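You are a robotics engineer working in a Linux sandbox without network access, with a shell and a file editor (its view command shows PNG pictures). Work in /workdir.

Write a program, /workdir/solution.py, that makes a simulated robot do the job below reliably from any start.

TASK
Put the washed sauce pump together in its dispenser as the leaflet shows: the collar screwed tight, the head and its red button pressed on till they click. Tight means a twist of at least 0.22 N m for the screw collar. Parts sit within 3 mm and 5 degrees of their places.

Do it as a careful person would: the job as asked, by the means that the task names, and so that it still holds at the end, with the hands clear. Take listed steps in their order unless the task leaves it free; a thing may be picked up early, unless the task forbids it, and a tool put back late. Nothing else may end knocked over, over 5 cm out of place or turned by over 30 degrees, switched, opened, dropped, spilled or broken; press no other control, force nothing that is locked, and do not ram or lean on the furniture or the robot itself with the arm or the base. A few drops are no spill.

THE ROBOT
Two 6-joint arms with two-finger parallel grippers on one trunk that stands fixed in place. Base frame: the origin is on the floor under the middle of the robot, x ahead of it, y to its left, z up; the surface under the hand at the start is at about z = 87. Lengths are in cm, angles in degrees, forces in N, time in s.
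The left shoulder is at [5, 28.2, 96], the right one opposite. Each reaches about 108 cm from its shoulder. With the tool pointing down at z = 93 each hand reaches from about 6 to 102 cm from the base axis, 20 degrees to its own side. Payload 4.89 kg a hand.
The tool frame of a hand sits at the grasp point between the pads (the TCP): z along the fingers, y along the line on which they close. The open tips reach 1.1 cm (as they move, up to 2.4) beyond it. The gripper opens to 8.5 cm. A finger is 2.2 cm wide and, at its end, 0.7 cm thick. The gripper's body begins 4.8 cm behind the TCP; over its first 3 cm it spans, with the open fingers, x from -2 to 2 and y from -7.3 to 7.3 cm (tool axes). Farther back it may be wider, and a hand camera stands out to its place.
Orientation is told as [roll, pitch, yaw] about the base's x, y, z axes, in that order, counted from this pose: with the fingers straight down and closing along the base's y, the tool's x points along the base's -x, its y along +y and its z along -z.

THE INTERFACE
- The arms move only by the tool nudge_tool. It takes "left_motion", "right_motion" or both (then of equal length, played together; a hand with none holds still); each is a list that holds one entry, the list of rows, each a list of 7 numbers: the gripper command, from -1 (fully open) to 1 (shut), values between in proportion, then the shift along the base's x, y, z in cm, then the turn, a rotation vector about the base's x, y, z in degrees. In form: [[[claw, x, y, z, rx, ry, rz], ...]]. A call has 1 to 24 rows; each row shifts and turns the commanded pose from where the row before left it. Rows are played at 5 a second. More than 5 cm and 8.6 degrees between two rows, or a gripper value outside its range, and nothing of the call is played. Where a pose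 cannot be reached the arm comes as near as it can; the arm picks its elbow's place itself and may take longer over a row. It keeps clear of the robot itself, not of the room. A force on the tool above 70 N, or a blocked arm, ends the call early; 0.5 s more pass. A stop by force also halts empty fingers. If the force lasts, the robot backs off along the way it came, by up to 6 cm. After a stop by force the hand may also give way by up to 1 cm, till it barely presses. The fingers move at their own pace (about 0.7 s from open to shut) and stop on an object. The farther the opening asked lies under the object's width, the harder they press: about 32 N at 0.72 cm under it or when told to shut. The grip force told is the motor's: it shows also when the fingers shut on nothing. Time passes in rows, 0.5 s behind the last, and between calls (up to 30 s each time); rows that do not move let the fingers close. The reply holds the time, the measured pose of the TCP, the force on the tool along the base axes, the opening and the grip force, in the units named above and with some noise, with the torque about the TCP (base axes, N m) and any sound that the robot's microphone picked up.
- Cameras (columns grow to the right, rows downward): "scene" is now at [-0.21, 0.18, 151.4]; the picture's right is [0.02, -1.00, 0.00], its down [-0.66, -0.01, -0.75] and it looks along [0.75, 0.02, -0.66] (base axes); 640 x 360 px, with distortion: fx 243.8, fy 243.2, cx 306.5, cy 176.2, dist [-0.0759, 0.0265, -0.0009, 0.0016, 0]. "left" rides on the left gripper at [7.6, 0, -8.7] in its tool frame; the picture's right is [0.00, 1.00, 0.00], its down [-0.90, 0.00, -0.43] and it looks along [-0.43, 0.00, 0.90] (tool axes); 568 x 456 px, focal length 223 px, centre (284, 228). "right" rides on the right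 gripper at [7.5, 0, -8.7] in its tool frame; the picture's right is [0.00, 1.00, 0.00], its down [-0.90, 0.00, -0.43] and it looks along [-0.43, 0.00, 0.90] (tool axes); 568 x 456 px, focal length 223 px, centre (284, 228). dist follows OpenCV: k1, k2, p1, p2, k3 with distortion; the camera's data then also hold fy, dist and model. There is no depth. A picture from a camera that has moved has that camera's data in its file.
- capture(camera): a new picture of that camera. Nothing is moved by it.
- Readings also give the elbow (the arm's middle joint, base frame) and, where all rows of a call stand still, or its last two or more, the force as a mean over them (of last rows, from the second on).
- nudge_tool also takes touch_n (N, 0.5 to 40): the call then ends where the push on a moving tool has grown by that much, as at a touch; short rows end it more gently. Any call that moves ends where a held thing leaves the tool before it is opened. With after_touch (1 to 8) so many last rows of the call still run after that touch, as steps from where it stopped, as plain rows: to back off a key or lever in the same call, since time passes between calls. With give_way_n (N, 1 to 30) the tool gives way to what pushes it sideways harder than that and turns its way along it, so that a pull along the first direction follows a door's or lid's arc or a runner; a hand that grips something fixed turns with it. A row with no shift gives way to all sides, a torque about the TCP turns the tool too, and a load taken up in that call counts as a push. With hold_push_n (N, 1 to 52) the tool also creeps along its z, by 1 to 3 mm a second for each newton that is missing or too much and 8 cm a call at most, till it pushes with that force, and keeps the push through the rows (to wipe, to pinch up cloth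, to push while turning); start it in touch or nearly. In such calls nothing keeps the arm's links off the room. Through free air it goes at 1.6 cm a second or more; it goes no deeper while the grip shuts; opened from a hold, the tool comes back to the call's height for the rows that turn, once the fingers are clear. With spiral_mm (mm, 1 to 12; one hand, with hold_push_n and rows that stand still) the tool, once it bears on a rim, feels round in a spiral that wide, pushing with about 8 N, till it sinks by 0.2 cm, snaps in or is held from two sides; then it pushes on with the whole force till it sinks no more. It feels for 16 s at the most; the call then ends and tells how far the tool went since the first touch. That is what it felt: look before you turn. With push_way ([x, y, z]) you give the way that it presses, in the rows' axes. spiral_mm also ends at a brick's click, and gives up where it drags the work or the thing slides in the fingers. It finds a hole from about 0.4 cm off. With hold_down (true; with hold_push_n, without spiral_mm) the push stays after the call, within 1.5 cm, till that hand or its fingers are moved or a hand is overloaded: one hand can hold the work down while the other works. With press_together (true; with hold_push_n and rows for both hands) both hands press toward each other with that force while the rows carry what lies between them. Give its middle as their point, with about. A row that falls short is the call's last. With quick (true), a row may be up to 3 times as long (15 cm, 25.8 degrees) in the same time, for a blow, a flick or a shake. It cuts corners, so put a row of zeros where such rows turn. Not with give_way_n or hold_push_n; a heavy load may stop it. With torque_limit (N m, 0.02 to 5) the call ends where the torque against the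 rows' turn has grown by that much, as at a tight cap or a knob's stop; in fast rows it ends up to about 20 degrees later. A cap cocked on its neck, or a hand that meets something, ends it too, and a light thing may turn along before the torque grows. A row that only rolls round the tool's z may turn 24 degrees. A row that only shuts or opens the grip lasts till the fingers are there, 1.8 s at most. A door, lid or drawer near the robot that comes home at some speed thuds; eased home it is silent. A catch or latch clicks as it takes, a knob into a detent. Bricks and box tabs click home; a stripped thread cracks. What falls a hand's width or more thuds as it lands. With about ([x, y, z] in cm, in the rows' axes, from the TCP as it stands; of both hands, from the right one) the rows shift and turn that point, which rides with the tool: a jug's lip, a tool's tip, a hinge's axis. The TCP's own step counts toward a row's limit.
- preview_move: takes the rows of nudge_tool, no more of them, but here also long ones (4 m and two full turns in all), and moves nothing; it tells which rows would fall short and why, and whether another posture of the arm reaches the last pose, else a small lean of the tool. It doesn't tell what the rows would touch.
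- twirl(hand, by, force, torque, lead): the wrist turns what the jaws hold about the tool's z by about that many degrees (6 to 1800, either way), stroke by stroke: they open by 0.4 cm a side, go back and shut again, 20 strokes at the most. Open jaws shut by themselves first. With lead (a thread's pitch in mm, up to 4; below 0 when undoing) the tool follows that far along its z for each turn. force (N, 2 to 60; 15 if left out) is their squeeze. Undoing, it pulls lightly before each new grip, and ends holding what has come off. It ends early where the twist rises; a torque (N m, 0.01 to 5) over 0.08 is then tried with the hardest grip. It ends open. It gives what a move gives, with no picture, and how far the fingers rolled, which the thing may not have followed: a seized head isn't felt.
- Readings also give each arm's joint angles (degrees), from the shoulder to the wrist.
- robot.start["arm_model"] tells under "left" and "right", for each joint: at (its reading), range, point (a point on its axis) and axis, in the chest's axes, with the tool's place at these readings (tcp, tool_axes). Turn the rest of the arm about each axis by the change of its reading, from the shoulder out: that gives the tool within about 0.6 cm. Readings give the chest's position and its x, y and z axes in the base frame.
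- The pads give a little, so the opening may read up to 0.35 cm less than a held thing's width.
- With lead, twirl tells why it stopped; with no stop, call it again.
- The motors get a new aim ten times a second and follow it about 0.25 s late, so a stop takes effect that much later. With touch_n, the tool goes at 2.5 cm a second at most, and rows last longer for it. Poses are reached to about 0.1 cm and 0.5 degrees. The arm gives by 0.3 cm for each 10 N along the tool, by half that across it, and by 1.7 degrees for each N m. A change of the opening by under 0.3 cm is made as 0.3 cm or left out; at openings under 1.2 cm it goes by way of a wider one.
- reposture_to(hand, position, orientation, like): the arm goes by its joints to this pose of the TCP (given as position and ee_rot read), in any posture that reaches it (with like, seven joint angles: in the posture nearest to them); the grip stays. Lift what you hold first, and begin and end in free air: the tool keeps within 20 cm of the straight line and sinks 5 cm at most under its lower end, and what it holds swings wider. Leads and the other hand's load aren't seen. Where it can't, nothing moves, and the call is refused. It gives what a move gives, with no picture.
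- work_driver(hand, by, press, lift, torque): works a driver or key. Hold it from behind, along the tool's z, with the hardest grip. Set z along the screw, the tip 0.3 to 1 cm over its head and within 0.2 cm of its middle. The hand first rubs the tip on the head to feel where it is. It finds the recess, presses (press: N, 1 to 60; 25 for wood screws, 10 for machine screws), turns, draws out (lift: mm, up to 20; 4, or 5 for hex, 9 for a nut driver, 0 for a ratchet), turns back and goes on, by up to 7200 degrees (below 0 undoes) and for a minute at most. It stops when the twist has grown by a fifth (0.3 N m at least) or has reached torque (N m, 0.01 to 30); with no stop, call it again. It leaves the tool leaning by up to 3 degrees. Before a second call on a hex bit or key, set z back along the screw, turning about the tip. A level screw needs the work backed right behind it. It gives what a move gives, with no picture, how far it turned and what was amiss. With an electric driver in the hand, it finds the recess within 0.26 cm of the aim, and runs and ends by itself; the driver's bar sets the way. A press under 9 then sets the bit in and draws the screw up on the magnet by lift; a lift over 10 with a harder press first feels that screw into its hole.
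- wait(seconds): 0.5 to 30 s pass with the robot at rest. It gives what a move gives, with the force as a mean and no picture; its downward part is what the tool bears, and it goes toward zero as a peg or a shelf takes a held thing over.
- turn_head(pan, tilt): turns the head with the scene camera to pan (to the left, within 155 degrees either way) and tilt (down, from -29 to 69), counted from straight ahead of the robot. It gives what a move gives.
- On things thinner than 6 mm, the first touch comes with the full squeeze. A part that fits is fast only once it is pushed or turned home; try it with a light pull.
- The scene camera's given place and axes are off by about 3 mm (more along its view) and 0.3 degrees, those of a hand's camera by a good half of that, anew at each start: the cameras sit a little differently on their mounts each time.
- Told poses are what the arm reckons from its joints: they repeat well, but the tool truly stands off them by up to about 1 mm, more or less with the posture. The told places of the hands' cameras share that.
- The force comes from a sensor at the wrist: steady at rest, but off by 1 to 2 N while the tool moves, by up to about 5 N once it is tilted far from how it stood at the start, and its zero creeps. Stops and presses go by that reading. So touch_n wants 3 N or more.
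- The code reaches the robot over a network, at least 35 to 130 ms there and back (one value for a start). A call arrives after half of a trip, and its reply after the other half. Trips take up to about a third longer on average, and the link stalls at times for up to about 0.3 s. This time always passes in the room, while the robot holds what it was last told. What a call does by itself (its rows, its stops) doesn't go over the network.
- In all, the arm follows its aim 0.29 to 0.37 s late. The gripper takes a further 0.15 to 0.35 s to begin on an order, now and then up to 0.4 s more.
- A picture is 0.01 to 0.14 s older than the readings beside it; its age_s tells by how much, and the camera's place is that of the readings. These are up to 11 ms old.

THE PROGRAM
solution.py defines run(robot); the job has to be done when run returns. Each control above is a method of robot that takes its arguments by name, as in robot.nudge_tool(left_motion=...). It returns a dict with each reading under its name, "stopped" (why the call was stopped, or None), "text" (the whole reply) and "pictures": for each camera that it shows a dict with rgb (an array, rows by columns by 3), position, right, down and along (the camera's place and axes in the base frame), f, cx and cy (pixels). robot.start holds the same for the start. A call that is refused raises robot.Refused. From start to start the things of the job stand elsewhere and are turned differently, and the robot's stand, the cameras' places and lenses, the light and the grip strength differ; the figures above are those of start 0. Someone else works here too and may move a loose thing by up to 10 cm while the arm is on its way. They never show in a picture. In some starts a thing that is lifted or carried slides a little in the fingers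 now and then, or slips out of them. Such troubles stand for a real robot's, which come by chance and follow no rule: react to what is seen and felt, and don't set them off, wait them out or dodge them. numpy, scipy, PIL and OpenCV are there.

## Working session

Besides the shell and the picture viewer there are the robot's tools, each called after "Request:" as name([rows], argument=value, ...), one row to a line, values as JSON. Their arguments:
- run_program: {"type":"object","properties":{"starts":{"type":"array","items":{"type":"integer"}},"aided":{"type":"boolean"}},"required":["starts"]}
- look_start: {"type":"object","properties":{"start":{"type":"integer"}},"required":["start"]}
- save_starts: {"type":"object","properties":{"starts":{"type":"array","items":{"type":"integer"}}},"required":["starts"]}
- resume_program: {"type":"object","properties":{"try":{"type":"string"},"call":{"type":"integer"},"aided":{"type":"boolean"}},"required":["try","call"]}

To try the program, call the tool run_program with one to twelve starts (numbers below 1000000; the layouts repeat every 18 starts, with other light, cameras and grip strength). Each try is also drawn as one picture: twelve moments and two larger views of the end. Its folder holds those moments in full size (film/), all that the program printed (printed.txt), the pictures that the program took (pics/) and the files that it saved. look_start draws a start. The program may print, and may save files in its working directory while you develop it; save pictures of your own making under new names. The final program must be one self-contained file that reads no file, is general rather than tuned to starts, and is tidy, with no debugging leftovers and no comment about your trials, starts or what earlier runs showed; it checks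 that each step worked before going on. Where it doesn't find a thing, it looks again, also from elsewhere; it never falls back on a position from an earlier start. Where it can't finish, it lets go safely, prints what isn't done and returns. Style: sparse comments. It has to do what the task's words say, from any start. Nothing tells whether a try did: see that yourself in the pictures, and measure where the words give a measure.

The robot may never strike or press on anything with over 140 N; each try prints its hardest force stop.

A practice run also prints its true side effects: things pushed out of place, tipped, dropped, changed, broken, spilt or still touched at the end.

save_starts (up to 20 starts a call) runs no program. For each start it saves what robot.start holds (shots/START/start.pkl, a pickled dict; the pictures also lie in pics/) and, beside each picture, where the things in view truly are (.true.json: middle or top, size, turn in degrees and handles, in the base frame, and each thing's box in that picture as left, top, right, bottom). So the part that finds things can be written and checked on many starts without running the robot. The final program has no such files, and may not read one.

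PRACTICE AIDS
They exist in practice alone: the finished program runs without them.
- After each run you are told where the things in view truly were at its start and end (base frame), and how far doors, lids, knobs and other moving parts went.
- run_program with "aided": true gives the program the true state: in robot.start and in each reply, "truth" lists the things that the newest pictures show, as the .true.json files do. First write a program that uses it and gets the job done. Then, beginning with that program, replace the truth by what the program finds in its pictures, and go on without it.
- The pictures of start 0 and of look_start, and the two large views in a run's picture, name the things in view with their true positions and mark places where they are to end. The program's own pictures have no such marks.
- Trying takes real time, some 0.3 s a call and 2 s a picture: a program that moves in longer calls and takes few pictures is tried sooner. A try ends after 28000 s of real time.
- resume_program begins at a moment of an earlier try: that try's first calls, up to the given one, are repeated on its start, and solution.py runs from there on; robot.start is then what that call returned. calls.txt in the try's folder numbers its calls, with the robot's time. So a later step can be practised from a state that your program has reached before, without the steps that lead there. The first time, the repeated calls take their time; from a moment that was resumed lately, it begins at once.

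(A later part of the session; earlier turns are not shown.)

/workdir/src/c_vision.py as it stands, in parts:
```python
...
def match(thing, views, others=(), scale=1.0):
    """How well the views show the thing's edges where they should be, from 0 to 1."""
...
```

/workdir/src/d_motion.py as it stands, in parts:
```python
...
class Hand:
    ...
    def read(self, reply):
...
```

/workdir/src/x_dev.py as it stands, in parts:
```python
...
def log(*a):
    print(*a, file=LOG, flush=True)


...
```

Request:
run_program(starts=[100,101,102,103,104,105], aided=true)

```text
start 100: the program ran to its end; ended at 1108 s after 465 calls; force stops 0; side effects: none; picture: runs/022_start100/film.png
truly, at the start (base frame, cm): neck gasket middle [66.5, 5.5, 88.7], turned -90.0 degrees; pump barrel middle [75.0, 5.5, 92.7], turned -90.0 degrees; valve ball middle [68.2, 11.6, 88.6], turned 104.0 degrees; return spring middle [61.7, 7.6, 90.0], turned 170.0 degrees; pump plunger middle [75.0, -24.5, 92.5], turned -90.0 degrees; guide bush middle [76.7, -2.9, 88.7], turned 59.0 degrees; portion ring middle [66.5, -36.7, 88.4], turned -90.0 degrees; screw collar middle [77.8, -11.1, 90.1], turned -129.0 degrees; pump head middle [79.3, -34.5, 89.3], turned -35.0 degrees; push button middle [60.5, -0.5, 88.5], turned -90.0 degrees; sauce dispenser middle [66.0, -10.5, 93.4], turned -90.0 degrees; sanitiser spray middle [90.0, -45.5, 100.5], turned -30.0 degrees; sauce pump parts board middle [69.0, -10.5, 88.6], turned -90.0 degrees; dish cloth middle [71.0, -64.5, 87.1], its own corners [[59.1, -52.7, 87.4], [59.1, -76.4, 87.2], [83.0, -76.4, 87.1], [83.0, -52.6, 87.3]], 100% lying open
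truly, at the end (base frame, cm): neck gasket middle [66.0, -10.5, 99.0], turned -102.0 degrees; pump barrel middle [65.9, -10.4, 95.9], turned -110.0 degrees; pump plunger middle [66.0, -10.4, 102.5], turned -77.0 degrees; guide bush middle [66.0, -10.4, 100.9], turned 13.0 degrees; portion ring middle [58.7, -12.7, 88.4], turned -57.0 degrees; screw collar middle [66.0, -10.5, 100.0], turned 75.0 degrees; pump head middle [79.3, -34.5, 89.3], turned -35.0 degrees; push button middle [60.5, -0.5, 88.5], turned -90.0 degrees
truly, parts that move: detergent pump head slides from 0 (shut) to 18 (open) mm: -0 at the start, -0 to -0 on the way, -0 at the end; sanitiser spray trigger turns from 0 (shut) to 20 (open) degrees: -0 at the start, -0 to -0 on the way, -0 at the end
DROP spring call 116 [-2.  9. 21.]
spring: it slipped out of the fingers
  (call 117)
DROP bush call 197 [-0. -0. 25.]
bush: it slipped out of the fingers
  (call 198)
DROP collar call 265 [ 9. -2. 20.]
collar: it slipped out of the fingers
  (call 266)
DROP ring call 352 [ 0.  0. 25.]
ring: it slipped out of the fingers
  (call 353)
ring: the fingers met something on the way down
  (call 379)
ring: the fingers met something on the way down
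  (call 392)
ring: the fingers met something on the way down
  (call 404)
ring: the fingers met something on the way down
  (call 416)
ring: the fingers met something on the way down
  (call 428)
ring: the fingers met something on the way down
  (call 440)
ring: the fingers met something on the way down
  (call 452)
ring: the fingers met something on the way down
Not done: fit the ring, fit the head, press the head, aim the head, fit the button, press the button

start 101: the program ran to its end; ended at 1749 s after 633 calls; force stops 0; side effects: none; picture: runs/022_start101/film.png
truly, at the start (base frame, cm): neck gasket middle [61.5, 15.5, 88.7], turned -90.0 degrees; pump barrel middle [68.3, 12.5, 92.7], turned -32.0 degrees; valve ball middle [59.7, 30.7, 87.8], turned -53.0 degrees; return spring middle [55.8, 17.9, 90.0], turned -143.0 degrees; pump plunger middle [70.0, -14.5, 92.5], turned -90.0 degrees; guide bush middle [79.6, -17.0, 87.9], turned 10.0 degrees; portion ring middle [70.6, -33.9, 87.6], turned -32.0 degrees; screw collar middle [61.5, -19.3, 90.1], turned -90.0 degrees; pump head middle [74.9, -23.1, 89.2], turned -4.0 degrees; push button middle [54.1, 8.4, 88.5], turned 14.0 degrees; sanitiser spray trigger middle [81.8, -33.7, 109.5], turned to -0.0 degrees (shut 0.0, open 20.0); sauce dispenser middle [61.0, -0.5, 93.4], turned -90.0 degrees; sanitiser spray middle [85.0, -35.5, 100.5], turned -30.0 degrees; dish cloth middle [66.0, -54.5, 87.1], its own corners [[54.1, -42.7, 87.4], [54.1, -66.4, 87.2], [78.0, -66.4, 87.1], [78.0, -42.6, 87.3]], 100% lying open; sauce pump parts board middle [64.0, -0.5, 88.6], turned -90.0 degrees
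truly, at the end (base frame, cm): pump plunger middle [61.0, -0.6, 102.5], turned -68.0 degrees; portion ring middle [61.0, -0.6, 102.9], turned -25.0 degrees; screw collar middle [61.0, -0.5, 100.0], turned -82.0 degrees; pump head middle [55.9, -15.3, 88.9], turned -77.0 degrees; push button middle [54.1, 8.4, 88.5], turned 14.0 degrees; dish cloth middle [66.0, -54.5, 87.1], its own corners [[54.1, -42.7, 87.4], [54.1, -66.4, 87.2], [78.0, -66.4, 87.1], [78.0, -42.6, 87.3]], 100% lying open; dinner plate middle [66.0, 60.5, 88.2], turned -180.0 degrees
truly, parts that move: sanitiser spray trigger turns from 0 (shut) to 20 (open) degrees: -0 at the start, -0 to -0 on the way, -0 at the end
DROP barrel call 70 [-0. -0. 25.]
barrel: it slipped out of the fingers
  (call 71)
DROP plunger call 178 [ 0.  0. 25.]
plunger: it slipped out of the fingers
  (call 179)
DROP bush call 200 [-3. -6. 24.]
bush: it slipped out of the fingers
  (call 201)
ring: the fingers did not close on it
  (call 312)
ring: it is no longer where it was seen
  (call 320)
DROP head call 371 [-5. -4. 25.]
head: it slipped out of the fingers
  (call 372)
head: it is no longer where it was seen
  (call 462)
head: it is no longer where it was seen
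  (call 497)
head: it is no longer where it was seen
  (call 578)
Not done: fit the head, press the head, aim the head, fit the button, press the button

start 102: the program ran to its end; ended at 726 s after 218 calls; force stops 0; side effects: none; picture: runs/022_start102/film.png
truly, at the start (base frame, cm): neck gasket middle [56.5, 20.5, 88.7], turned -90.0 degrees; pump barrel middle [65.0, 20.5, 92.7], turned -90.0 degrees; valve ball middle [69.5, 26.0, 88.6], turned -163.0 degrees; return spring middle [62.3, 29.5, 90.0], turned -164.0 degrees; pump plunger middle [65.0, -9.5, 92.5], turned -90.0 degrees; guide bush middle [67.7, -4.5, 88.7], turned 23.0 degrees; portion ring middle [63.3, -29.8, 87.6], turned 45.0 degrees; screw collar middle [72.0, -12.1, 89.9], turned -173.0 degrees; pump head middle [47.1, -10.2, 89.3], turned 126.0 degrees; push button middle [66.7, 14.0, 88.5], turned -132.0 degrees; sanitiser spray trigger middle [76.8, -28.7, 109.5], turned to -0.0 degrees (shut 0.0, open 20.0); sauce dispenser middle [56.0, 4.5, 93.4], turned -90.0 degrees; sanitiser spray middle [80.0, -30.5, 100.5], turned -30.0 degrees; sauce pump parts board middle [59.0, 4.5, 88.6], turned -90.0 degrees; striped glass cloth middle [86.6, 44.8, 120.9], its own corners [[96.3, 48.2, 118.6], [91.8, 34.4, 119.2], [91.8, 35.2, 121.6], [73.7, 55.9, 122.2]], 25% lying open; sauce pump leaflet middle [84.7, 15.1, 100.3], turned -84.0 degrees
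truly, at the end (base frame, cm): neck gasket middle [56.0, 4.5, 99.0], turned -111.0 degrees; pump barrel middle [56.0, 4.6, 95.9], turned -164.0 degrees; return spring middle [72.4, 23.8, 88.0], turned 12.0 degrees; pump plunger middle [65.0, -9.5, 92.5], turned -90.0 degrees; guide bush middle [67.7, -4.5, 88.7], turned 23.0 degrees; portion ring middle [63.3, -29.8, 87.6], turned 45.0 degrees; screw collar middle [72.0, -12.1, 89.9], turned -173.0 degrees; pump head middle [47.1, -10.2, 89.3], turned 126.0 degrees; push button middle [66.7, 14.0, 88.5], turned -132.0 degrees; dish cloth middle [61.0, -49.5, 87.1], its own corners [[49.1, -37.7, 87.4], [49.1, -61.4, 87.2], [72.9, -61.4, 87.1], [72.9, -37.6, 87.3]], 100% lying open; dinner plate middle [61.0, 65.5, 88.2], turned 180.0 degrees; sanitiser spray trigger middle [76.8, -28.7, 109.5], turned to -0.0 degrees (shut 0.0, open 20.0)
truly, parts that move: sanitiser spray trigger turns from 0 (shut) to 20 (open) degrees: -0 at the start, -0 to -0 on the way, -0 at the end; detergent pump head slides from 0 (shut) to 18 (open) mm: -0 at the start, -0 to -0 on the way, -0 at the end
DROP barrel call 72 [-0.  0. 25.]
barrel: it slipped out of the fingers
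  (call 73)
DROP spring call 144 [ 0.  0. 21.]
spring: it slipped out of the fingers
  (call 145)
spring: it slipped out of the fingers
  (call 196)
spring: no grasp reaches it
  (call 204)
spring: no grasp reaches it
  (call 206)
spring: no grasp reaches it
  (call 208)
spring: no grasp reaches it
  (call 210)
spring: no grasp reaches it
  (call 212)
spring: no grasp reaches it
  (call 214)
spring: no grasp reaches it
Not done: fit the spring, fit the plunger, fit the bush, fit the collar, screw the collar, fit the ring, fit the head, press the head, aim the head, fit the button, press the button

start 103: the program ran to its end; ended at 2332 s after 1031 calls; force stops 0; side effects: pump button on the floor; picture: runs/022_start103/film.png
truly, at the start (base frame, cm): neck gasket middle [66.5, 25.5, 88.7], turned -90.0 degrees; pump barrel middle [75.0, 25.5, 92.7], turned -90.0 degrees; valve ball middle [84.6, 28.4, 87.8], turned 62.0 degrees; return spring middle [79.3, 36.1, 90.0], turned -47.0 degrees; pump plunger middle [75.0, -4.5, 92.5], turned -90.0 degrees; guide bush middle [80.0, -1.6, 88.7], turned -99.0 degrees; portion ring middle [74.6, -28.4, 87.6], turned -16.0 degrees; screw collar middle [66.8, -1.5, 90.1], turned -19.0 degrees; pump head middle [83.4, -12.5, 88.5], turned 75.0 degrees; push button middle [60.5, 19.5, 88.5], turned -90.0 degrees; sauce dispenser middle [66.0, 9.5, 93.4], turned -90.0 degrees; sauce pump parts board middle [69.0, 9.5, 88.6], turned -90.0 degrees; sauce pump leaflet middle [95.6, 18.4, 100.3], turned -88.0 degrees; striped glass cloth middle [96.6, 49.8, 120.9], its own corners [[106.2, 53.3, 118.6], [101.8, 39.4, 119.2], [101.7, 40.2, 121.6], [83.7, 60.9, 122.2]], 25% lying open; sanitiser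 spray trigger middle [86.8, -23.7, 109.5], turned to -0.0 degrees (shut 0.0, open 20.0)
truly, at the end (base frame, cm): pump plunger middle [66.0, 9.6, 102.5], turned -74.0 degrees; portion ring middle [66.0, 9.6, 102.9], turned 22.0 degrees; screw collar middle [66.0, 9.5, 100.0], turned -71.0 degrees; pump head middle [66.0, 6.9, 107.5], turned -91.0 degrees
truly, parts that move: sanitiser spray trigger turns from 0 (shut) to 20 (open) degrees: -0 at the start, -0 to -0 on the way, -0 at the end; detergent pump head slides from 0 (shut) to 18 (open) mm: -0 at the start, -0 to -0 on the way, -0 at the end
DROP gasket call 49 [ 0. 18. 14.]
gasket: it slipped out of the fingers
  (call 50)
DROP barrel call 95 [-0.  0. 25.]
barrel: it slipped out of the fingers
  (call 96)
DROP spring call 135 [-0.  0. 21.]
spring: it slipped out of the fingers
  (call 136)
DROP bush call 186 [-4. -4. 25.]
bush: it slipped out of the fingers
  (call 187)
bush: it sits badly in the fingers
  (call 230)
DROP collar call 282 [  1. -11.  19.]
collar: it slipped out of the fingers
  (call 283)
DROP ring call 367 [-0.  0. 25.]
ring: it slipped out of the fingers
  (call 368)
DROP head call 438 [ 10. -25.  16.]
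head: it slipped out of the fingers
  (call 439)
DROP button call 502 [ 0.  0. 26.]
button: it slipped out of the fingers
  (call 503)
button: it is not to be seen
  (call 569)
button: it is not to be seen
  (call 636)
button: it is not to be seen
  (call 701)
button: it is not to be seen
  (call 765)
button: it is not to be seen
  (call 832)
button: it is not to be seen
  (call 899)
button: it is not to be seen
  (call 964)
button: it is not to be seen
Not done: fit the button, press the button

start 104: the program ran to its end; ended at 2287 s after 831 calls; force stops 0; side effects: none; picture: runs/022_start104/film.png
truly, at the start (base frame, cm): neck gasket middle [56.5, 15.5, 88.7], turned -90.0 degrees; pump barrel middle [65.9, 3.1, 92.7], turned 83.0 degrees; valve ball middle [47.4, 19.8, 88.6], turned 163.0 degrees; return spring middle [61.4, 21.6, 90.0], turned -147.0 degrees; pump plunger middle [65.0, -14.5, 92.5], turned -90.0 degrees; guide bush middle [73.9, -7.2, 87.9], turned -15.0 degrees; portion ring middle [62.2, -34.2, 87.6], turned 139.0 degrees; screw collar middle [57.4, -17.7, 90.1], turned -173.0 degrees; pump head middle [75.3, -24.5, 88.8], turned 9.0 degrees; push button middle [53.8, 9.1, 88.5], turned 44.0 degrees; sanitiser spray trigger middle [76.8, -33.7, 109.5], turned to -0.0 degrees (shut 0.0, open 20.0); sauce dispenser middle [56.0, -0.5, 93.4], turned -90.0 degrees; sanitiser spray middle [80.0, -35.5, 100.5], turned -30.0 degrees; dish cloth middle [61.0, -54.5, 87.1], its own corners [[49.1, -42.7, 87.4], [49.1, -66.4, 87.2], [72.9, -66.4, 87.1], [72.9, -42.6, 87.3]], 100% lying open; sauce pump parts board middle [59.0, -0.5, 88.6], turned -90.0 degrees; striped glass cloth middle [86.6, 39.8, 120.9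], its own corners [[96.3, 43.2, 118.6], [91.8, 29.4, 119.2], [91.8, 30.2, 121.6], [73.7, 50.9, 122.2]], 25% lying open
truly, at the end (base frame, cm): pump plunger middle [56.0, -0.5, 102.5], turned -85.0 degrees; portion ring middle [56.0, -0.5, 102.9], turned 27.0 degrees; screw collar middle [56.0, -0.5, 100.0], turned -172.0 degrees; pump head middle [23.1, 5.7, 88.5], turned 117.0 degrees; push button middle [53.8, 9.1, 88.5], turned 44.0 degrees; dish cloth middle [61.0, -54.5, 87.1], its own corners [[49.1, -42.7, 87.4], [49.1, -66.4, 87.2], [72.9, -66.4, 87.1], [72.9, -42.6, 87.3]], 100% lying open; dinner plate middle [61.0, 60.5, 88.2], turned 180.0 degrees; sanitiser spray trigger middle [76.8, -33.7, 109.5], turned to -0.0 degrees (shut 0.0, open 20.0)
truly, parts that move: sanitiser spray trigger turns from 0 (shut) to 20 (open) degrees: -0 at the start, -0 to -0 on the way, -0 at the end; detergent pump head slides from 0 (shut) to 18 (open) mm: -0 at the start, -0 to -0 on the way, -0 at the end
DROP gasket call 47 [ 1.  1. 16.]
gasket: it slipped out of the fingers
  (call 48)
DROP ring call 294 [ 0. -0. 25.]
ring: it slipped out of the fingers
  (call 295)
head: it is not to be seen
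  (call 486)
head: it is not to be seen
  (call 555)
head: it is not to be seen
  (call 624)
head: it is not to be seen
  (call 693)
head: it is not to be seen
  (call 762)
head: it is not to be seen
Not done: fit the head, press the head, aim the head, fit the button, press the button

start 105: the program ran to its end; ended at 1161 s after 499 calls; force stops 0; side effects: none; picture: runs/022_start105/film.png
truly, at the start (base frame, cm): neck gasket middle [56.5, 15.5, 88.7], turned -90.0 degrees; pump barrel middle [65.0, 15.5, 92.7], turned -90.0 degrees; valve ball middle [69.7, 24.4, 88.6], turned 146.0 degrees; return spring middle [43.7, 16.0, 88.0], turned 90.0 degrees; pump plunger middle [65.0, -14.5, 92.5], turned -90.0 degrees; guide bush middle [54.6, -9.7, 88.7], turned -100.0 degrees; portion ring middle [67.8, -33.1, 87.6], turned -77.0 degrees; screw collar middle [56.5, -19.3, 90.1], turned -90.0 degrees; pump head middle [66.6, -23.9, 89.3], turned 23.0 degrees; push button middle [48.4, 9.8, 88.5], turned -107.0 degrees; sanitiser spray trigger middle [76.8, -33.7, 109.5], turned to -0.0 degrees (shut 0.0, open 20.0); sauce dispenser middle [56.0, -0.5, 93.4], turned -90.0 degrees; sauce pump parts board middle [59.0, -0.5, 88.6], turned -90.0 degrees; sanitiser spray middle [80.0, -35.5, 100.5], turned -30.0 degrees; sauce pump leaflet middle [85.3, 8.6, 100.3], turned -89.0 degrees
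truly, at the end (base frame, cm): pump plunger middle [55.9, -0.6, 102.5], turned -58.0 degrees; portion ring middle [56.0, -0.5, 102.9], turned -61.0 degrees; screw collar middle [56.0, -0.6, 100.0], turned -83.0 degrees; pump head middle [55.9, -3.2, 107.5], turned -90.0 degrees; push button middle [55.9, -0.6, 109.0], turned -103.0 degrees; dish cloth middle [61.0, -54.5, 87.1], its own corners [[49.1, -42.7, 87.4], [49.1, -66.4, 87.2], [72.9, -66.4, 87.1], [72.9, -42.6, 87.3]], 100% lying open; dinner plate middle [61.0, 60.5, 88.2], turned 180.0 degrees; sanitiser spray trigger middle [76.8, -33.7, 109.5], turned to -0.0 degrees (shut 0.0, open 20.0)
truly, parts that move: sanitiser spray trigger turns from 0 (shut) to 20 (open) degrees: -0 at the start, -0 to -0 on the way, -0 at the end
DROP gasket call 47 [ 1.  1. 16.]
gasket: it slipped out of the fingers
  (call 48)
DROP plunger call 178 [ 0.  0. 25.]
plunger: it slipped out of the fingers
  (call 179)
DROP bush call 231 [ -1. -10.  25.]
bush: it slipped out of the fingers
  (call 232)
DROP ring call 348 [-4. -7. 24.]
ring: it slipped out of the fingers
  (call 349)
DROP head call 397 [ -0. -17.  19.]
head: it slipped out of the fingers
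  (call 398)
DROP button call 461 [-8. 10. 20.]
button: it slipped out of the fingers
  (call 462)
```

```bash
cd /workdir; cat > sl.sh <<'E'
#!/bin/bash
# sl.sh run from to : log between call numbers, without the circling moves
python3 - "$@" <<'P'
import sys,re,glob
L=open(glob.glob(f'/workdir/runs/{sys.argv[1]}*/log.txt')[0]).read().splitlines(); a,b=int(sys.argv[2]),int(sys.argv[3]); n=0
for l in L:
    m=re.match(r'      (\d+) t',l)
    if m: n=int(m[1])
    if a<=n<=b and 'circle>go' not in l and 'let_go>grip' not in l and 'RECOVER' not in l: print(re.sub(' +',' ',l).replace('; the commanded pose is now the measured one','')[:190])
P
E
chmod +x sl.sh; ./sl.sh 022_start100 352 395; echo; ./sl.sh 022_start104 325 430
```

```text
 352 t839 line_up>go r [ 66.08 -10.32 112.42] [-0. 0. 15.] w 3.28 F [ 0.1 -0.9 0.5] Tz -0.01 ['heard: thud, thud']
DROP ring call 352 [ 0. 0. 25.]
 353 t841 go>grip r [ 66.09 -10.32 112.42] [-0. 0. 15.] w 1.68 F [ 0.4 -0.9 0.4] Tz 0.0 
 TROUBLE it slipped out of the fingers
 355 t844 recover>let_go r [ 66.05 -10.31 116.84] [-0. 0. 15.] w 2.6 F [ 0.6 -0.3 0.2] Tz -0.01 
 dispenser [ 65.99 -10.39 87.78] [-0.01 0.11]
 sits ring False None | true [-7.3 -2.2 88.4] tilt 0 yaw -57.0
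 search ring [ 66.09 -10.32 112.42] True [ 58.69 -12.67 88.24] 0.45 err [-0.01 0.03 -0.16] tilt 4.7/0
 plan ring right cost 1.34 final True lean 5/10 open 4.50 hold [0.17 0.05 2.75]
 track ring True [ 58.73 -12.69 88.4 ] 0.51 err [0.03 0.01 0. ] tilt 0.0/0
 plan ring right cost 0.71 final True lean 0/0 open 4.50 hold [0. 0. 2.71]
 376 t893 close_in>go r [ 58.75 -12.79 94.93] [ 0. 0. 16.] w 4.52 F [ 0.3 -0.3 0.4] Tz 0.0 
 377 t894 close_in>go r [ 58.74 -12.8 94.93] [ 0. 0. 16.] w 4.52 F [ 0.3 -0.4 0.4] Tz 0.0 
 379 t896 fit>pick_up r [ 58.78 -12.71 93.92] [ 0. 0. 16.] w 4.52 F [ 0.3 -0.6 1.3] Tz 0.0 TOUCH 
 TROUBLE the fingers met something on the way down
 381 t899 recover>let_go r [ 58.7 -12.75 98.46] [ 0. 0. 16.] w 5.44 F [ 0.7 -0.6 -0.1] Tz -0.02 
 plan ring right cost 0.71 final True lean 0/0 open 4.50 hold [0. 0. 2.71]
 track ring True [ 58.74 -12.69 88.4 ] 0.5 err [0.04 0.01 0. ] tilt 0.0/0
 plan ring right cost 0.70 final True lean 0/0 open 4.50 hold [0. 0. 2.71]
 389 t924 close_in>go r [ 58.72 -12.76 94.98] [-0. 0. 17.] w 4.52 F [ 0.1 -0.3 0.9] Tz 0.01 
 390 t924 close_in>go r [ 58.71 -12.77 95. ] [-0. 0. 17.] w 4.52 F [ 0. -0.5 0.7] Tz 0.01 
 392 t926 fit>pick_up r [ 58.74 -12.73 93.93] [-0. 0. 17.] w 4.52 F [ 0.6 -0.3 2.1] Tz 0.0 TOUCH 
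 TROUBLE the fingers met something on the way down
 394 t930 recover>let_go r [ 58.75 -12.75 98.47] [-0. 0. 17.] w 5.44 F [ 1. -0.4 -0.2] Tz -0.01 
 plan ring right cost 0.70 final True lean 0/0 open 4.50 hold [0. 0. 2.71]

 326 t772 fit>put_on r [ 57.08 -1.46 109.55] [ -1. 60. -47.] w 2.45 F [-0.8 2.2 -0.3] Tz 0.07 
 327 t773 fit>put_on r [ 57.01 -1.32 109.37] [ -0. 61. -46.] w 2.45 F [-0.7 1.9 -0.2] Tz 0.04 
 328 t776 fit>put_on r [ 57.01 -1.36 108.12] [ -0. 61. -46.] w 2.45 F [-0.5 1.6 0. ] Tz 0.05 
 329 t779 fit>put_on r [ 57.01 -1.36 105.01] [ -0. 61. -46.] w 2.45 F [-0.6 1.9 -0.3] Tz 0.06 
 330 t782 fit>put_on r [ 57.02 -1.36 104.36] [ -1. 61. -47.] w 2.45 F [-0.9 1.7 1.7] Tz 0.02 
 332 t785 fit>let_go r [ 59.72 -4.18 106.42] [ -1. 61. -47.] w 3.35 F [-0.4 2.1 -0.4] Tz 0.07 
 dispenser [56.06 -0.43 87.79] [0.06 0.07]
 sits ring True [-0.04 0.04 0.11] tilt 0.4 yaw 2.5 | true [ 0. 0. 102.9] tilt 180 yaw 26.0
== fit head call 338
 label -179.90168476407163 board 0.09831523592836092
 plan head right cost 0.85 final True lean 5/10 open 5.40 hold [-0.08 0.05 2.93]
 track head True [ 75.31 -24.47 88.78] 0.62 err [ 0.01 0.03 -0.02] tilt 6.3/7
 plan head right cost 0.86 final True lean 5/10 open 5.40 hold [-0.08 0.05 2.93]
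 349 t832 close_in>go r [ 61.85 -27.29 111.87] [ -3. -4. -13.] w 5.42 F [ 0.6 -0.2 -0.5] Tz 0.02 
 350 t835 close_in>go r [ 72.54 -24.5 94.94] [ -2. -4. -20.] w 5.42 F [ 0.3 -0.7 -0.3] Tz 0.02 
 352 t839 fit>pick_up r [ 72.84 -24.8 90.44] [ -2. -4. -20.] w 5.42 F [ 0.1 -0.5 0.3] Tz 0.03 
 353 t841 pick_up>grip r [ 72.84 -24.81 90.44] [ -2. -4. -20.] w 3.41 F [ 0. -0.4 0.2] Tz 0.03 
 354 t842 fit>pick_up r [ 72.81 -24.8 94.4 ] [ -2. -4. -20.] w 3.41 F [ 0.6 -0.3 -1. ] Tz -0.01 
 355 t848 line_up>go r [ 53.84 -2.26 112.59] [ -0. -10. -120.] w 3.41 F [ 0.2 -1.2 -0.6] Tz -0.01 
 356 t850 line_up>go r [ 56.19 -0.34 112.59] [ 0. -10. -120.] w 3.41 F [ 0.3 -1.1 -0.9] Tz -0.01 
 load head m 0.22>0.30 before err [0.05 0.16 0.02] tilt 0.4/1 after err [-0.15 -0.07 -0.31] tilt 3.5/1 w 3.41 disp 0.70
 358 t851 fit>put_on r [ 56.36 -0.09 110.86] [ -0. -14. -131.] w 3.41 F [ 0.1 -1.2 0. ] Tz -0.02 
 359 t852 fit>put_on r [ 56.32 -0.08 110.76] [ -0. -14. -131.] w 3.41 F [ 0.2 -1.6 -0.5] Tz -0.03 
 360 t856 fit>put_on r [ 56.3 -0.11 109.74] [ -0. -14. -131.] w 3.41 F [-0.3 -1.3 0.7] Tz -0.02 TOUCH 
 362 t860 fit>let_go r [ 56.98 0.72 114.05] [ -0. -14. -131.] w 4.28 F [-0.2 -1.4 -1.1] Tz -0.04 
 dispenser [56.09 -0.43 87.79] [0.09 0.07]
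 sits head False None | true [ -5.2 -14.8 88.9] tilt 148 yaw -103.0
 search head [ 56.06 -0.43 105.94] True [ 50.84 -15.27 88.98] 0.74 err [0.04 0.03 0.08] tilt 148.1/148
 plan head right cost 2.68 final False lean 18/40 open 5.40 hold [-0.25 0.94 -0.38]
 track head True [ 50.87 -15.29 89.01] 0.79 err [0.07 0.01 0.11] tilt 148.3/148
 plan head right cost 2.63 final False lean 18/40 open 5.40 hold [-0.25 0.94 -0.38]
 381 t961 close_in>go r [ 50.38 -12.46 95.87] [ 2. -18. -26.] w 5.42 F [ 0.2 -0.6 -0.7] Tz 0.06 
 382 t962 close_in>go r [ 50.36 -12.36 95.88] [ 2. -18. -26.] w 5.42 F [ 0.1 -1. -0.7] Tz 0.06 
 384 t966 fit>pick_up r [ 51.54 -12.98 91.64] [ 2. -18. -26.] w 5.42 F [ 0.1 -0.3 -0.3] Tz 0.05 
 385 t968 pick_up>grip r [ 51.59 -12.96 91.82] [ 2. -18. -26.] w 3.41 F [-0.3 -0.4 4. ] Tz 0.02 
 386 t970 fit>pick_up r [ 51.54 -12.99 95.66] [ 2. -18. -26.] w 3.41 F [ 0.4 -0.4 -1.1] Tz 0.02 
 387 t976 set_down>go r [38.85 2.67 94.11] [ 0. 40. 45.] w 3.41 F [-0.9 -3.5 -2. ] Tz -0.16 
 load head m 0.17>0.36 before err [0.04 0.07 0.26] tilt 89.9/93 after err [0.08 0.17 0.02] tilt 92.7/93 w 3.41 disp 0.23
 389 t981 fit>set_down r [38.8 2.7 90.42] [-2. 42. 43.] w 3.41 F [-1. -3.3 -1.4] Tz -0.19 TOUCH 
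 391 t984 set_down>let_go r [40.86 4.83 93.77] [-2. 42. 43.] w 4.37 F [-1.1 -3.8 -2.2] Tz -0.21 
 plan head left cost 4.09 final True lean 42/50 open 5.40 hold [-0.49 0.84 2.8 ]
 392 t999 go>park r [ 38.06 -48.05 119.98] [ 0. 0. -35.] w 4.37 F [ 0.6 0.1 -0.6] Tz -0.01 
 393 t1000 go>park r [ 38.06 -48.04 119.98] [ 0. 0. -35.] w 4.37 F [ 0.5 0.2 -0.5] Tz 0.0 
 dispenser [56.04 -0.55 87.79] [ 0.04 -0.05]
 track head True [39.29 -0.56 88.24] 0.58 err [-0.01 0.04 0.04] tilt 95.8/95
 plan head left cost 5.44 final True lean 49/50 open 5.40 hold [-0.91 1.58 2.93]
 407 t1044 close_in>go l [34.52 -0.17 94.49] [ 16. -34. -11.] w 5.42 F [0.8 1.3 0.2] Tz -0.06 
 408 t1046 close_in>go l [32.97 0.05 93.15] [-27. -43. 54.] w 5.42 F [0.3 1.9 0.2] Tz -0.19 
 410 t1050 fit>pick_up l [36.11 0.94 90.29] [-27. -43. 55.] w 5.42 F [ 0.1 1.6 -0.4] Tz -0.13 
 411 t1052 pick_up>grip l [36.11 0.94 90.29] [-27. -43. 55.] w 3.29 F [ 0.1 1.4 -0.1] Tz -0.12 
 412 t1054 fit>pick_up l [36.12 0.94 94.29] [-27. -43. 55.] w 3.29 F [-0.1 1.6 -1.3] Tz -0.14 
 413 t1060 line_up>go l [ 57.59 0.31 112.63] [ 0. 50. 30.] w 3.29 F [-1. -0.1 -1.2] Tz 0.0 
 414 t1061 line_up>go l [ 57.6 0.31 112.63] [ 0. 50. 30.] w 3.29 F [-1. 0.3 -1.3] Tz 0.03 
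 load head m 0.28>0.56 before err [0.04 0.08 0.04] tilt 0.0/1 after err [-0.12 0.03 0. ] tilt 0.8/1 w 3.29 disp 0.43
 416 t1063 fit>put_on l [ 57.95 -0.08 110.75] [ 1. 50. 18.] w 3.29 F [-0.5 0.4 -1.3] Tz 0.01 
 417 t1064 fit>put_on l [ 57.97 -0.06 110.77] [ 1. 50. 18.] w 3.29 F [-0.5 0.3 -1.4] Tz 0.0 
 418 t1067 fit>put_on l [ 57.9 0.02 109.9 ] [ 1. 50. 18.] w 3.29 F [-0.7 0.3 0.3] Tz 0.01 TOUCH 
 420 t1071 fit>let_go l [ 60.2 0.71 111.89] [ 1. 49. 18.] w 4.15 F [-0.8 0.5 -1.3] Tz 0.02 ['left hand out of reach, approached as far as the arm can: row 4 (row 4: joint 3 at its end (1 is 
 dispenser [56.03 -0.54 87.79] [ 0.03 -0.04]
 sits head False None | true [-32.9 6.2 88.5] tilt 0 yaw 117.0
 427 t1090 go>park l [ 40.58 41.11 119.09] [-0. -0. 5.] w 8.53 F [-0.4 0.7 -0.2] Tz 0.0 
 428 t1092 go>park l [ 38.02 48.07 120.03] [-0. 0. 35.] w 8.53 F [-0.4 0.3 -0.3] Tz 0.0 
```

```bash
cd /workdir; ./sl.sh 022_start101 300 322; echo; ./sl.sh 022_start101 371 640 | grep -v "let_go\|dispenser"; echo; ./sl.sh 022_start102 144 205 | grep -v "let_go\|dispenser"
```

```text
 dispenser [60.9 -0.47 87.79] [-0.1 0.13]
 sits collar True [-0.04 -0.01 -0.87] tilt 0.4 yaw 0.6 | true [ 0. 0. 100.] tilt 0 yaw -82.0
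== fit ring call 302
 plan ring right cost 0.15 final True lean 0/0 open 4.50 hold [0. 0. 2.71]
 track ring True [ 70.59 -33.86 87.6 ] 0.62 err [-0.01 0.04 0. ] tilt 0.0/0
 plan ring right cost 0.16 final True lean 0/0 open 4.50 hold [0. 0. 2.71]
 309 t721 close_in>go r [ 70.52 -33.8 94.24] [-0. 0. -0.] w 4.51 F [0.4 0.3 0.4] Tz 0.0 
 311 t726 fit>pick_up r [ 70.52 -33.86 89.79] [ 0. -0. -0.] w 4.51 F [ 0.3 -0.8 0.9] Tz 0.02 
 312 t727 pick_up>grip r [ 70.52 -33.86 89.79] [ 0. -0. 0.] w 1.7 F [ 0.3 -0.3 1. ] Tz 0.0 
 TROUBLE the fingers did not close on it
 314 t731 recover>let_go r [ 70.5 -33.9 94.32] [ 0. -0. 0.] w 2.63 F [ 0. -0.5 0.3] Tz -0.01 
 plan ring right cost 0.16 final True lean 0/0 open 4.50 hold [0. 0. 2.71]
 track ring None None None 
 TROUBLE it is no longer where it was seen
 322 t748 recover>let_go r [ 67.59 -33.84 102.11] [ 0. -0. -120.] w 8.51 F [ 0.5 -0.4 0.1] Tz -0.01 

 371 t871 line_up>go r [ 56.19 -3.98 112.78] [ 0. 0. -90.] w 4.29 F [ 0.7 -1. 0.5] Tz 0.01 ['heard: thud']
DROP head call 371 [-5. -4. 25.]
 372 t873 go>grip r [ 56.19 -3.98 112.79] [ 0. 0. -90.] w 0.0 F [ 0.3 -0.8 0. ] Tz 0.01 
 TROUBLE it slipped out of the fingers
 search head [ 56.19 -3.98 112.79] False None None 
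 393 t931 go>park r [ 41.57 -42.26 118.69] [ 0. 0. -6.] w 8.51 F [ 1. -0.2 0.4] Tz 0.01 
 394 t933 go>park r [ 37.93 -47.89 120.01] [ -0. 0. -35.] w 8.51 F [ 0. 0.5 -0.1] Tz 0.0 
 search head None False None None 
 419 t1006 go>park l [ 39.6 42.11 118.71] [0. 0. 7.] w 8.51 F [-0.3 -1.3 0.2] Tz -0.01 
 420 t1008 go>park l [ 38.02 47.89 120.02] [-0. 0. 34.] w 8.51 F [-0.4 -1.3 0.1] Tz 0.0 
 search head None True [ 34.79 -13.48 88.12] 0.49 err [-0.11 0.02 0.02] tilt 148.8/148
 plan head right cost 2.49 final False lean 18/50 open 5.40 hold [-0.24 0.24 -0.13]
 track head True [ 34.76 -13.52 88.18] 0.58 err [-0.14 -0.02 0.08] tilt 149.5/148
 plan head right cost 2.48 final False lean 18/50 open 5.40 hold [-0.24 0.24 -0.13]
 439 t1111 close_in>go r [ 35.45 -17.49 94.6 ] [ 13. 12. -20.] w 5.44 F [ 0.2 -0.8 1.4] Tz 0.0 
 441 t1115 fit>pick_up r [ 34.95 -16.2 90.29] [ 13. 12. -20.] w 5.44 F [ 0.5 -0.3 2.1] Tz 0.03 
 442 t1117 pick_up>grip r [ 34.95 -16.2 90.3 ] [ 13. 12. -20.] w 3.33 F [ 0.6 -0.2 2.4] Tz 0.03 
 443 t1119 fit>pick_up r [ 34.97 -16.18 94.28] [ 13. 12. -20.] w 3.33 F [ 0.1 -0.1 0.5] Tz 0.01 
 444 t1124 set_down>go r [42.73 -2.75 96.46] [ -0. -50. 15.] w 3.33 F [-1. -0.6 -0.6] Tz 0.01 
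 load head m 0.20>0.53 before err [-0.45 -0.01 0.08] tilt 89.7/83 after err [-0.24 0. 0.03] tilt 84.7/83 w 3.33 disp 0.40
SLID head call 445 before err [-0.45 -0.01 0.08] tilt 89.7/83 after err [-0.24 0. 0.03] tilt 84.7/83
 446 t1129 fit>set_down r [42.74 -2.76 92.75] [ 1. -45. 13.] w 3.33 F [0.5 0. 1.1] Tz 0.04 TOUCH 
 plan head left cost 4.13 final True lean 33/60 open 5.40 hold [-0.4 0.23 2.08]
 449 t1152 go>park r [ 37.93 -47.93 119.99] [ 0. 0. -35.] w 4.22 F [0.7 0.5 0.2] Tz -0.01 
 track head None None None 
 TROUBLE it is no longer where it was seen
 465 t1190 go>park l [ 38.87 41.18 117.76] [ 0. -0. 6.] w 8.51 F [ 0. -0.9 -0.1] Tz -0.01 
 466 t1192 go>park l [ 38.08 48.13 119.91] [ 0. -0. 34.] w 8.51 F [-0.3 -0.5 0. ] Tz 0.0 
 search head [44. -0.56 90.28] True [43.09 0.32 88.09] 0.43 err [-0.11 0.02 -0.11] tilt 94.2/95
 plan head left cost 1.62 final False lean 6/0 open 5.40 hold [-0.52 1.94 1.21]
 474 t1236 go>park r [ 37.99 -47.91 120.11] [ 0. 0. -35.] w 8.51 F [1.6 0. 0. ] Tz -0.01 
 track head True [43.15 0.3 88.16] 0.42 err [-0.05 0. -0.04] tilt 95.0/95
 plan head left cost 1.63 final False lean 7/0 open 5.40 hold [-0.52 1.94 1.21]
 482 t1273 close_in>go l [44.12 -2.63 95.17] [ 4. 5. 13.] w 5.44 F [ 0.1 -0.3 0.2] Tz -0.01 
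 484 t1277 fit>pick_up l [43.67 -2.49 90.68] [ 4. 5. 13.] w 5.44 F [ 0.4 -0.5 0.5] Tz -0.01 
 485 t1279 pick_up>grip l [43.67 -2.54 90.97] [ 4. 5. 13.] w 3.37 F [ 0.9 -1.4 8.4] Tz -0.07 
 486 t1280 fit>pick_up l [43.69 -2.5 94.71] [ 4. 5. 13.] w 3.37 F [-0.3 -0.5 -0.3] Tz -0.03 
 487 t1283 set_down>go l [42.32 -2.43 95.39] [ 0. -0. -30.] w 3.37 F [ 0.4 -0.7 0.3] Tz -0.01 
 load head m 0.28>0.39 before err [-0.09 0.09 0.01] tilt 90.2/97 after err [-0.04 0.06 -0.03] tilt 97.4/97 w 3.37 disp 0.00
SLID head call 488 before err [-0.09 0.09 0.01] tilt 90.2/97 after err [-0.04 0.06 -0.03] tilt 97.4/97
 489 t1288 fit>set_down l [42.12 -2.24 91.52] [ -0. -7. -30.] w 3.37 F [-0.5 -0.9 0.9] Tz 0.0 TOUCH 
 plan head left cost 5.23 final True lean 49/50 open 5.40 hold [-1.29 1.29 2.93]
 track head None None None 
 TROUBLE it is no longer where it was seen
 500 t1324 go>park l [ 38.86 41.02 117.71] [ 0. -0. 6.] w 8.51 F [ 0.1 -1.2 0.4] Tz -0.01 
 501 t1326 go>park l [ 38. 47.95 120.11] [ 0. 0. 35.] w 8.51 F [ 0. -1.4 0.1] Tz -0.02 
 search head [44.05 -0.43 88.56] True [43.52 0.03 88.06] 0.42 err [-0.18 0.03 -0.14] tilt 95.5/95
 plan head left cost 6.48 final True lean 58/40 open 5.40 hold [-0.95 1.65 3.16]
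 509 t1363 go>park r [ 38.02 -48.05 120.04] [ -0. 0. -35.] w 8.51 F [1. 0.8 0.2] Tz -0.01 
 track head True [43.59 0.02 88.21] 0.44 err [-0.11 0.02 0.01] tilt 96.2/95
 plan head left cost 6.49 final True lean 58/40 open 4.60 hold [-0.82 1.41 3.38]
 517 t1394 close_in>go l [44.87 -5.47 94.72] [ 31. 52. -13.] w 4.62 F [ 1.6 -0.1 2.9] Tz 0.16 
 518 t1395 close_in>go l [45.83 -6.57 92.37] [ 31. 52. -13.] w 4.62 F [ 1.7 -0.2 3.2] Tz 0.15 
 520 t1399 fit>pick_up l [43.44 -3.74 90.13] [ 31. 53. -13.] w 4.62 F [ 2.5 -0.4 3.1] Tz 0.21 
 521 t1401 pick_up>grip l [43.45 -3.75 90.12] [ 31. 53. -14.] w 3.26 F [ 2.6 -0.4 3.6] Tz 0.21 
 522 t1402 fit>pick_up l [43.44 -3.73 94.15] [ 31. 53. -14.] w 3.26 F [ 1.8 -0.4 1.8] Tz 0.14 
 523 t1408 line_up>go l [ 54.06 3.27 111.01] [ -28. -26. -118.] w 3.26 F [-0.5 -0.5 1.1] Tz -0.01 
 524 t1411 line_up>go l [ 62.47 0.37 113.08] [ 0. -40. -150.] w 3.26 F [-1. -0.7 1.5] Tz 0.01 
 load head m 0.21>0.53 before err [ 0.01 0.09 -0.14] tilt 0.1/1 after err [-0.06 0.05 -0.02] tilt 0.8/1 w 3.26 disp 0.48
 526 t1413 fit>put_on l [ 62.36 0.58 111.13] [ 2. -39. -146.] w 3.26 F [-1.1 -0.9 1.5] Tz 0.02 
 527 t1414 fit>put_on l [ 62.45 0.45 111.04] [ 1. -39. -145.] w 3.26 F [-1. -0.8 1.4] Tz 0.03 
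 528 t1417 fit>put_on l [ 62.45 0.48 110.31] [ 1. -39. -145.] w 3.26 F [-0.9 -1. 2.6] Tz 0.0 TOUCH 
 sits head False None | true [ 4.3 -13.7 89. ] tilt 95 yaw -100.0
 537 t1437 go>park l [ 38.1 48.04 120.06] [ 0. -0. 35.] w 8.51 F [-0.1 -1. 0.5] Tz -0.01 
 search head [ 60.95 -0.49 105.94] True [ 65.18 -14.16 89.06] 0.74 err [-0.12 0.04 0.06] tilt 94.3/95
 plan head right cost 1.93 final False lean 7/10 open 5.40 hold [-0.51 1.91 0.65]
 track head True [ 65.22 -14.14 89.06] 0.72 err [-0.08 0.06 0.06] tilt 95.0/95
 plan head right cost 1.90 final False lean 7/10 open 5.40 hold [-0.51 1.91 0.65]
 556 t1515 close_in>go r [ 66.88 -11.25 96.1 ] [ -5. 5. -12.] w 5.44 F [ 0.7 -0.5 -0.1] Tz -0.02 
 558 t1519 fit>pick_up r [ 66.43 -11.55 91.66] [ -5. 5. -12.] w 5.44 F [ 0.8 -1. 0.3] Tz -0.04 
 559 t1522 pick_up>grip r [ 66.43 -11.54 91.68] [ -5. 5. -12.] w 3.37 F [ 0.8 -0.9 0.2] Tz -0.03 
 560 t1523 fit>pick_up r [ 66.39 -11.56 95.66] [ -5. 5. -12.] w 3.37 F [ 1.3 -1.2 -0.6] Tz -0.06 
 561 t1528 set_down>go r [43.46 2.22 95.11] [-0. 10. 30.] w 3.37 F [ 1.4 -1.5 -0.3] Tz -0.05 
 load head m 0.29>0.33 before err [-0.03 0.17 0.15] tilt 90.0/90 after err [-0.03 0.13 0.11] tilt 88.6/90 w 3.37 disp 0.00
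 563 t1532 fit>set_down r [43.38 2.15 91.41] [-0. 9. 31.] w 3.37 F [ 0.2 -0.2 0. ] Tz -0.02 TOUCH 
 plan head left cost 5.06 final True lean 51/40 open 5.40 hold [-0.64 1.12 3.67]
 566 t1552 go>park r [ 37.93 -47.99 119.88] [ 0. 0. -34.] w 4.33 F [1. 0.1 0.8] Tz -0.01 
 track head None None None 
 TROUBLE it is no longer where it was seen
 581 t1586 go>park l [ 38. 48.03 119.96] [ 0. 0. 35.] w 8.51 F [-0.1 -1.4 -0.5] Tz 0.0 
 search head [43.96 -0.52 88.6 ] False None None 
 601 t1645 go>park r [ 37.96 -47.95 119.96] [ 0. 0. -34.] w 8.51 F [ 1.9 -0.3 0.2] Tz 0.0 
 search head None True [44.57 -0.56 88.22] 0.4 err [-0.03 0.04 0.02] tilt 93.9/95
 plan head left cost 5.95 final True lean 56/40 open 5.40 hold [-0.95 1.65 3.16]
 track head True [44.56 -0.58 88.21] 0.46 err [-0.04 0.02 0.01] tilt 95.6/95
 plan head left cost 6.08 final True lean 58/40 open 5.40 hold [-0.95 1.65 3.16]
 620 t1718 close_in>go l [37.68 0.58 92.65] [ 32. 52. -128.] w 5.44 F [ 2.1 -1.2 1.3] Tz 0.18 
 622 t1722 fit>pick_up l [41.42 1.46 90.32] [ 32. 51. -128.] w 5.44 F [ 1.5 -1.8 1. ] Tz 0.23 
 623 t1724 pick_up>grip l [41.42 1.47 90.33] [ 32. 51. -128.] w 3.26 F [ 1.8 -1.7 1.4] Tz 0.21 
 624 t1726 fit>pick_up l [41.41 1.46 94.3 ] [ 32. 51. -128.] w 3.26 F [ 1.8 -1.5 0. ] Tz 0.19 
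 625 t1731 line_up>go l [ 62.55 0.54 112.74] [ -0. -40. -150.] w 3.26 F [-1. -0.7 1. ] Tz 0.02 
 load head m 0.50>0.54 before err [0.08 0.04 0.03] tilt 0.2/0 after err [0.02 0.04 0.01] tilt 0.1/0 w 3.26 disp 0.49
 627 t1733 fit>put_on l [ 62.55 0.66 111. ] [ -0. -40. -143.] w 3.26 F [-0.7 -0.9 1.6] Tz 0.01 
 628 t1734 fit>put_on l [ 62.66 0.55 110.91] [ -0. -40. -143.] w 3.26 F [-1.1 -0.8 1. ] Tz 0.04 
 629 t1737 fit>put_on l [ 62.61 0.59 110.12] [ -0. -40. -143.] w 3.26 F [-0.7 -1. 2.6] Tz 0.01 TOUCH 
 632 t1746 _run_code>park l [ 45.92 34.47 118.14] [-11. 5. -29.] w 4.22 F [-0.5 -1.5 0.1] Tz -0.02 
 633 t1749 _run_code>park l [ 38.03 47.91 119.98] [ 0. 0. 35.] w 4.22 F [-0.1 -1.7 0.2] Tz 0.0 

 144 t335 line_up>go l [ 56.04 4.58 108.93] [ 0. 0. -30.] w 2.85 F [ 0.6 0.3 -0.3] Tz 0.0 ['heard: thud']
DROP spring call 144 [ 0. 0. 21.]
 145 t337 go>grip l [ 56.03 4.56 108.94] [ 0. -0. -30.] w 1.56 F [ 0.5 -0.1 0. ] Tz 0.0 
 TROUBLE it slipped out of the fingers
 148 t342 look_down_bore>go l [ 62.99 1.37 105.73] [ 0. 0. -24.] w 2.46 F [ 0.6 -0.8 0.4] Tz 0.0 
 sits spring False None | true [12.7 18.6 88.9] tilt 90 yaw -68.0
 search spring [ 56.03 4.56 108.94] False None None 
 168 t385 go>park l [ 41.01 43.03 118.67] [-0. 0. 8.] w 8.5 F [ 0.9 -0.4 0. ] Tz 0.0 
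 169 t387 go>park l [ 38.03 48.02 120.01] [ 0. 0. 34.] w 8.5 F [ 1.2 -0.9 -0.3] Tz -0.01 
 search spring None True [68.79 23. 89.29] 0.29 err [ 0.09 -0.1 0.39] tilt 82.1/90
 plan spring left cost 4.51 final True lean 44/40 open 4.10 hold [-0.61 1.24 5.28]
 182 t432 go>park r [ 41.02 -41.68 118.75] [ 0. 0. -5.] w 8.5 F [0. 0.4 0.1] Tz 0.02 
 183 t434 go>park r [ 37.97 -48.03 120.08] [ 0. 0. -35.] w 8.5 F [-0.4 0.3 0.1] Tz 0.01 
 track spring True [68.73 23.17 89. ] 0.23 err [0.03 0.07 0.1 ] tilt 79.1/90
 plan spring left cost 4.76 final True lean 24/60 open 4.10 hold [-0.9 1.55 4.26]
 191 t466 close_in>go l [65.29 23.52 95.23] [-16. -18. 27.] w 4.13 F [ 0.5 -0.8 0.4] Tz 0.04 
 193 t470 fit>pick_up l [67.07 23.05 91.07] [-15. -18. 27.] w 4.13 F [-1.2 -1.2 1.6] Tz 0.07 
 194 t472 pick_up>grip l [67.08 23.05 91.06] [-15. -18. 27.] w 2.07 F [-1.1 -0.9 1.4] Tz 0.07 
 195 t474 fit>pick_up l [67.03 23.05 94.98] [-15. -18. 27.] w 2.07 F [ 0.1 -0.7 0.2] Tz 0.03 
 196 t475 line_up>go l [ 67.04 23.03 107.53] [-15. -18. 27.] w 1.64 F [ 0.2 -0.4 0.1] Tz 0.0 stopped in row 5 (left hand): the held thing left the tool 
 TROUBLE it slipped out of the fingers
 search spring [ 67.04 23.03 107.53] True [73.07 23.87 88.1 ] 0.23 err [0.67 0.07 0.1 ] tilt 89.5/90
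 TROUBLE no grasp reaches it
```

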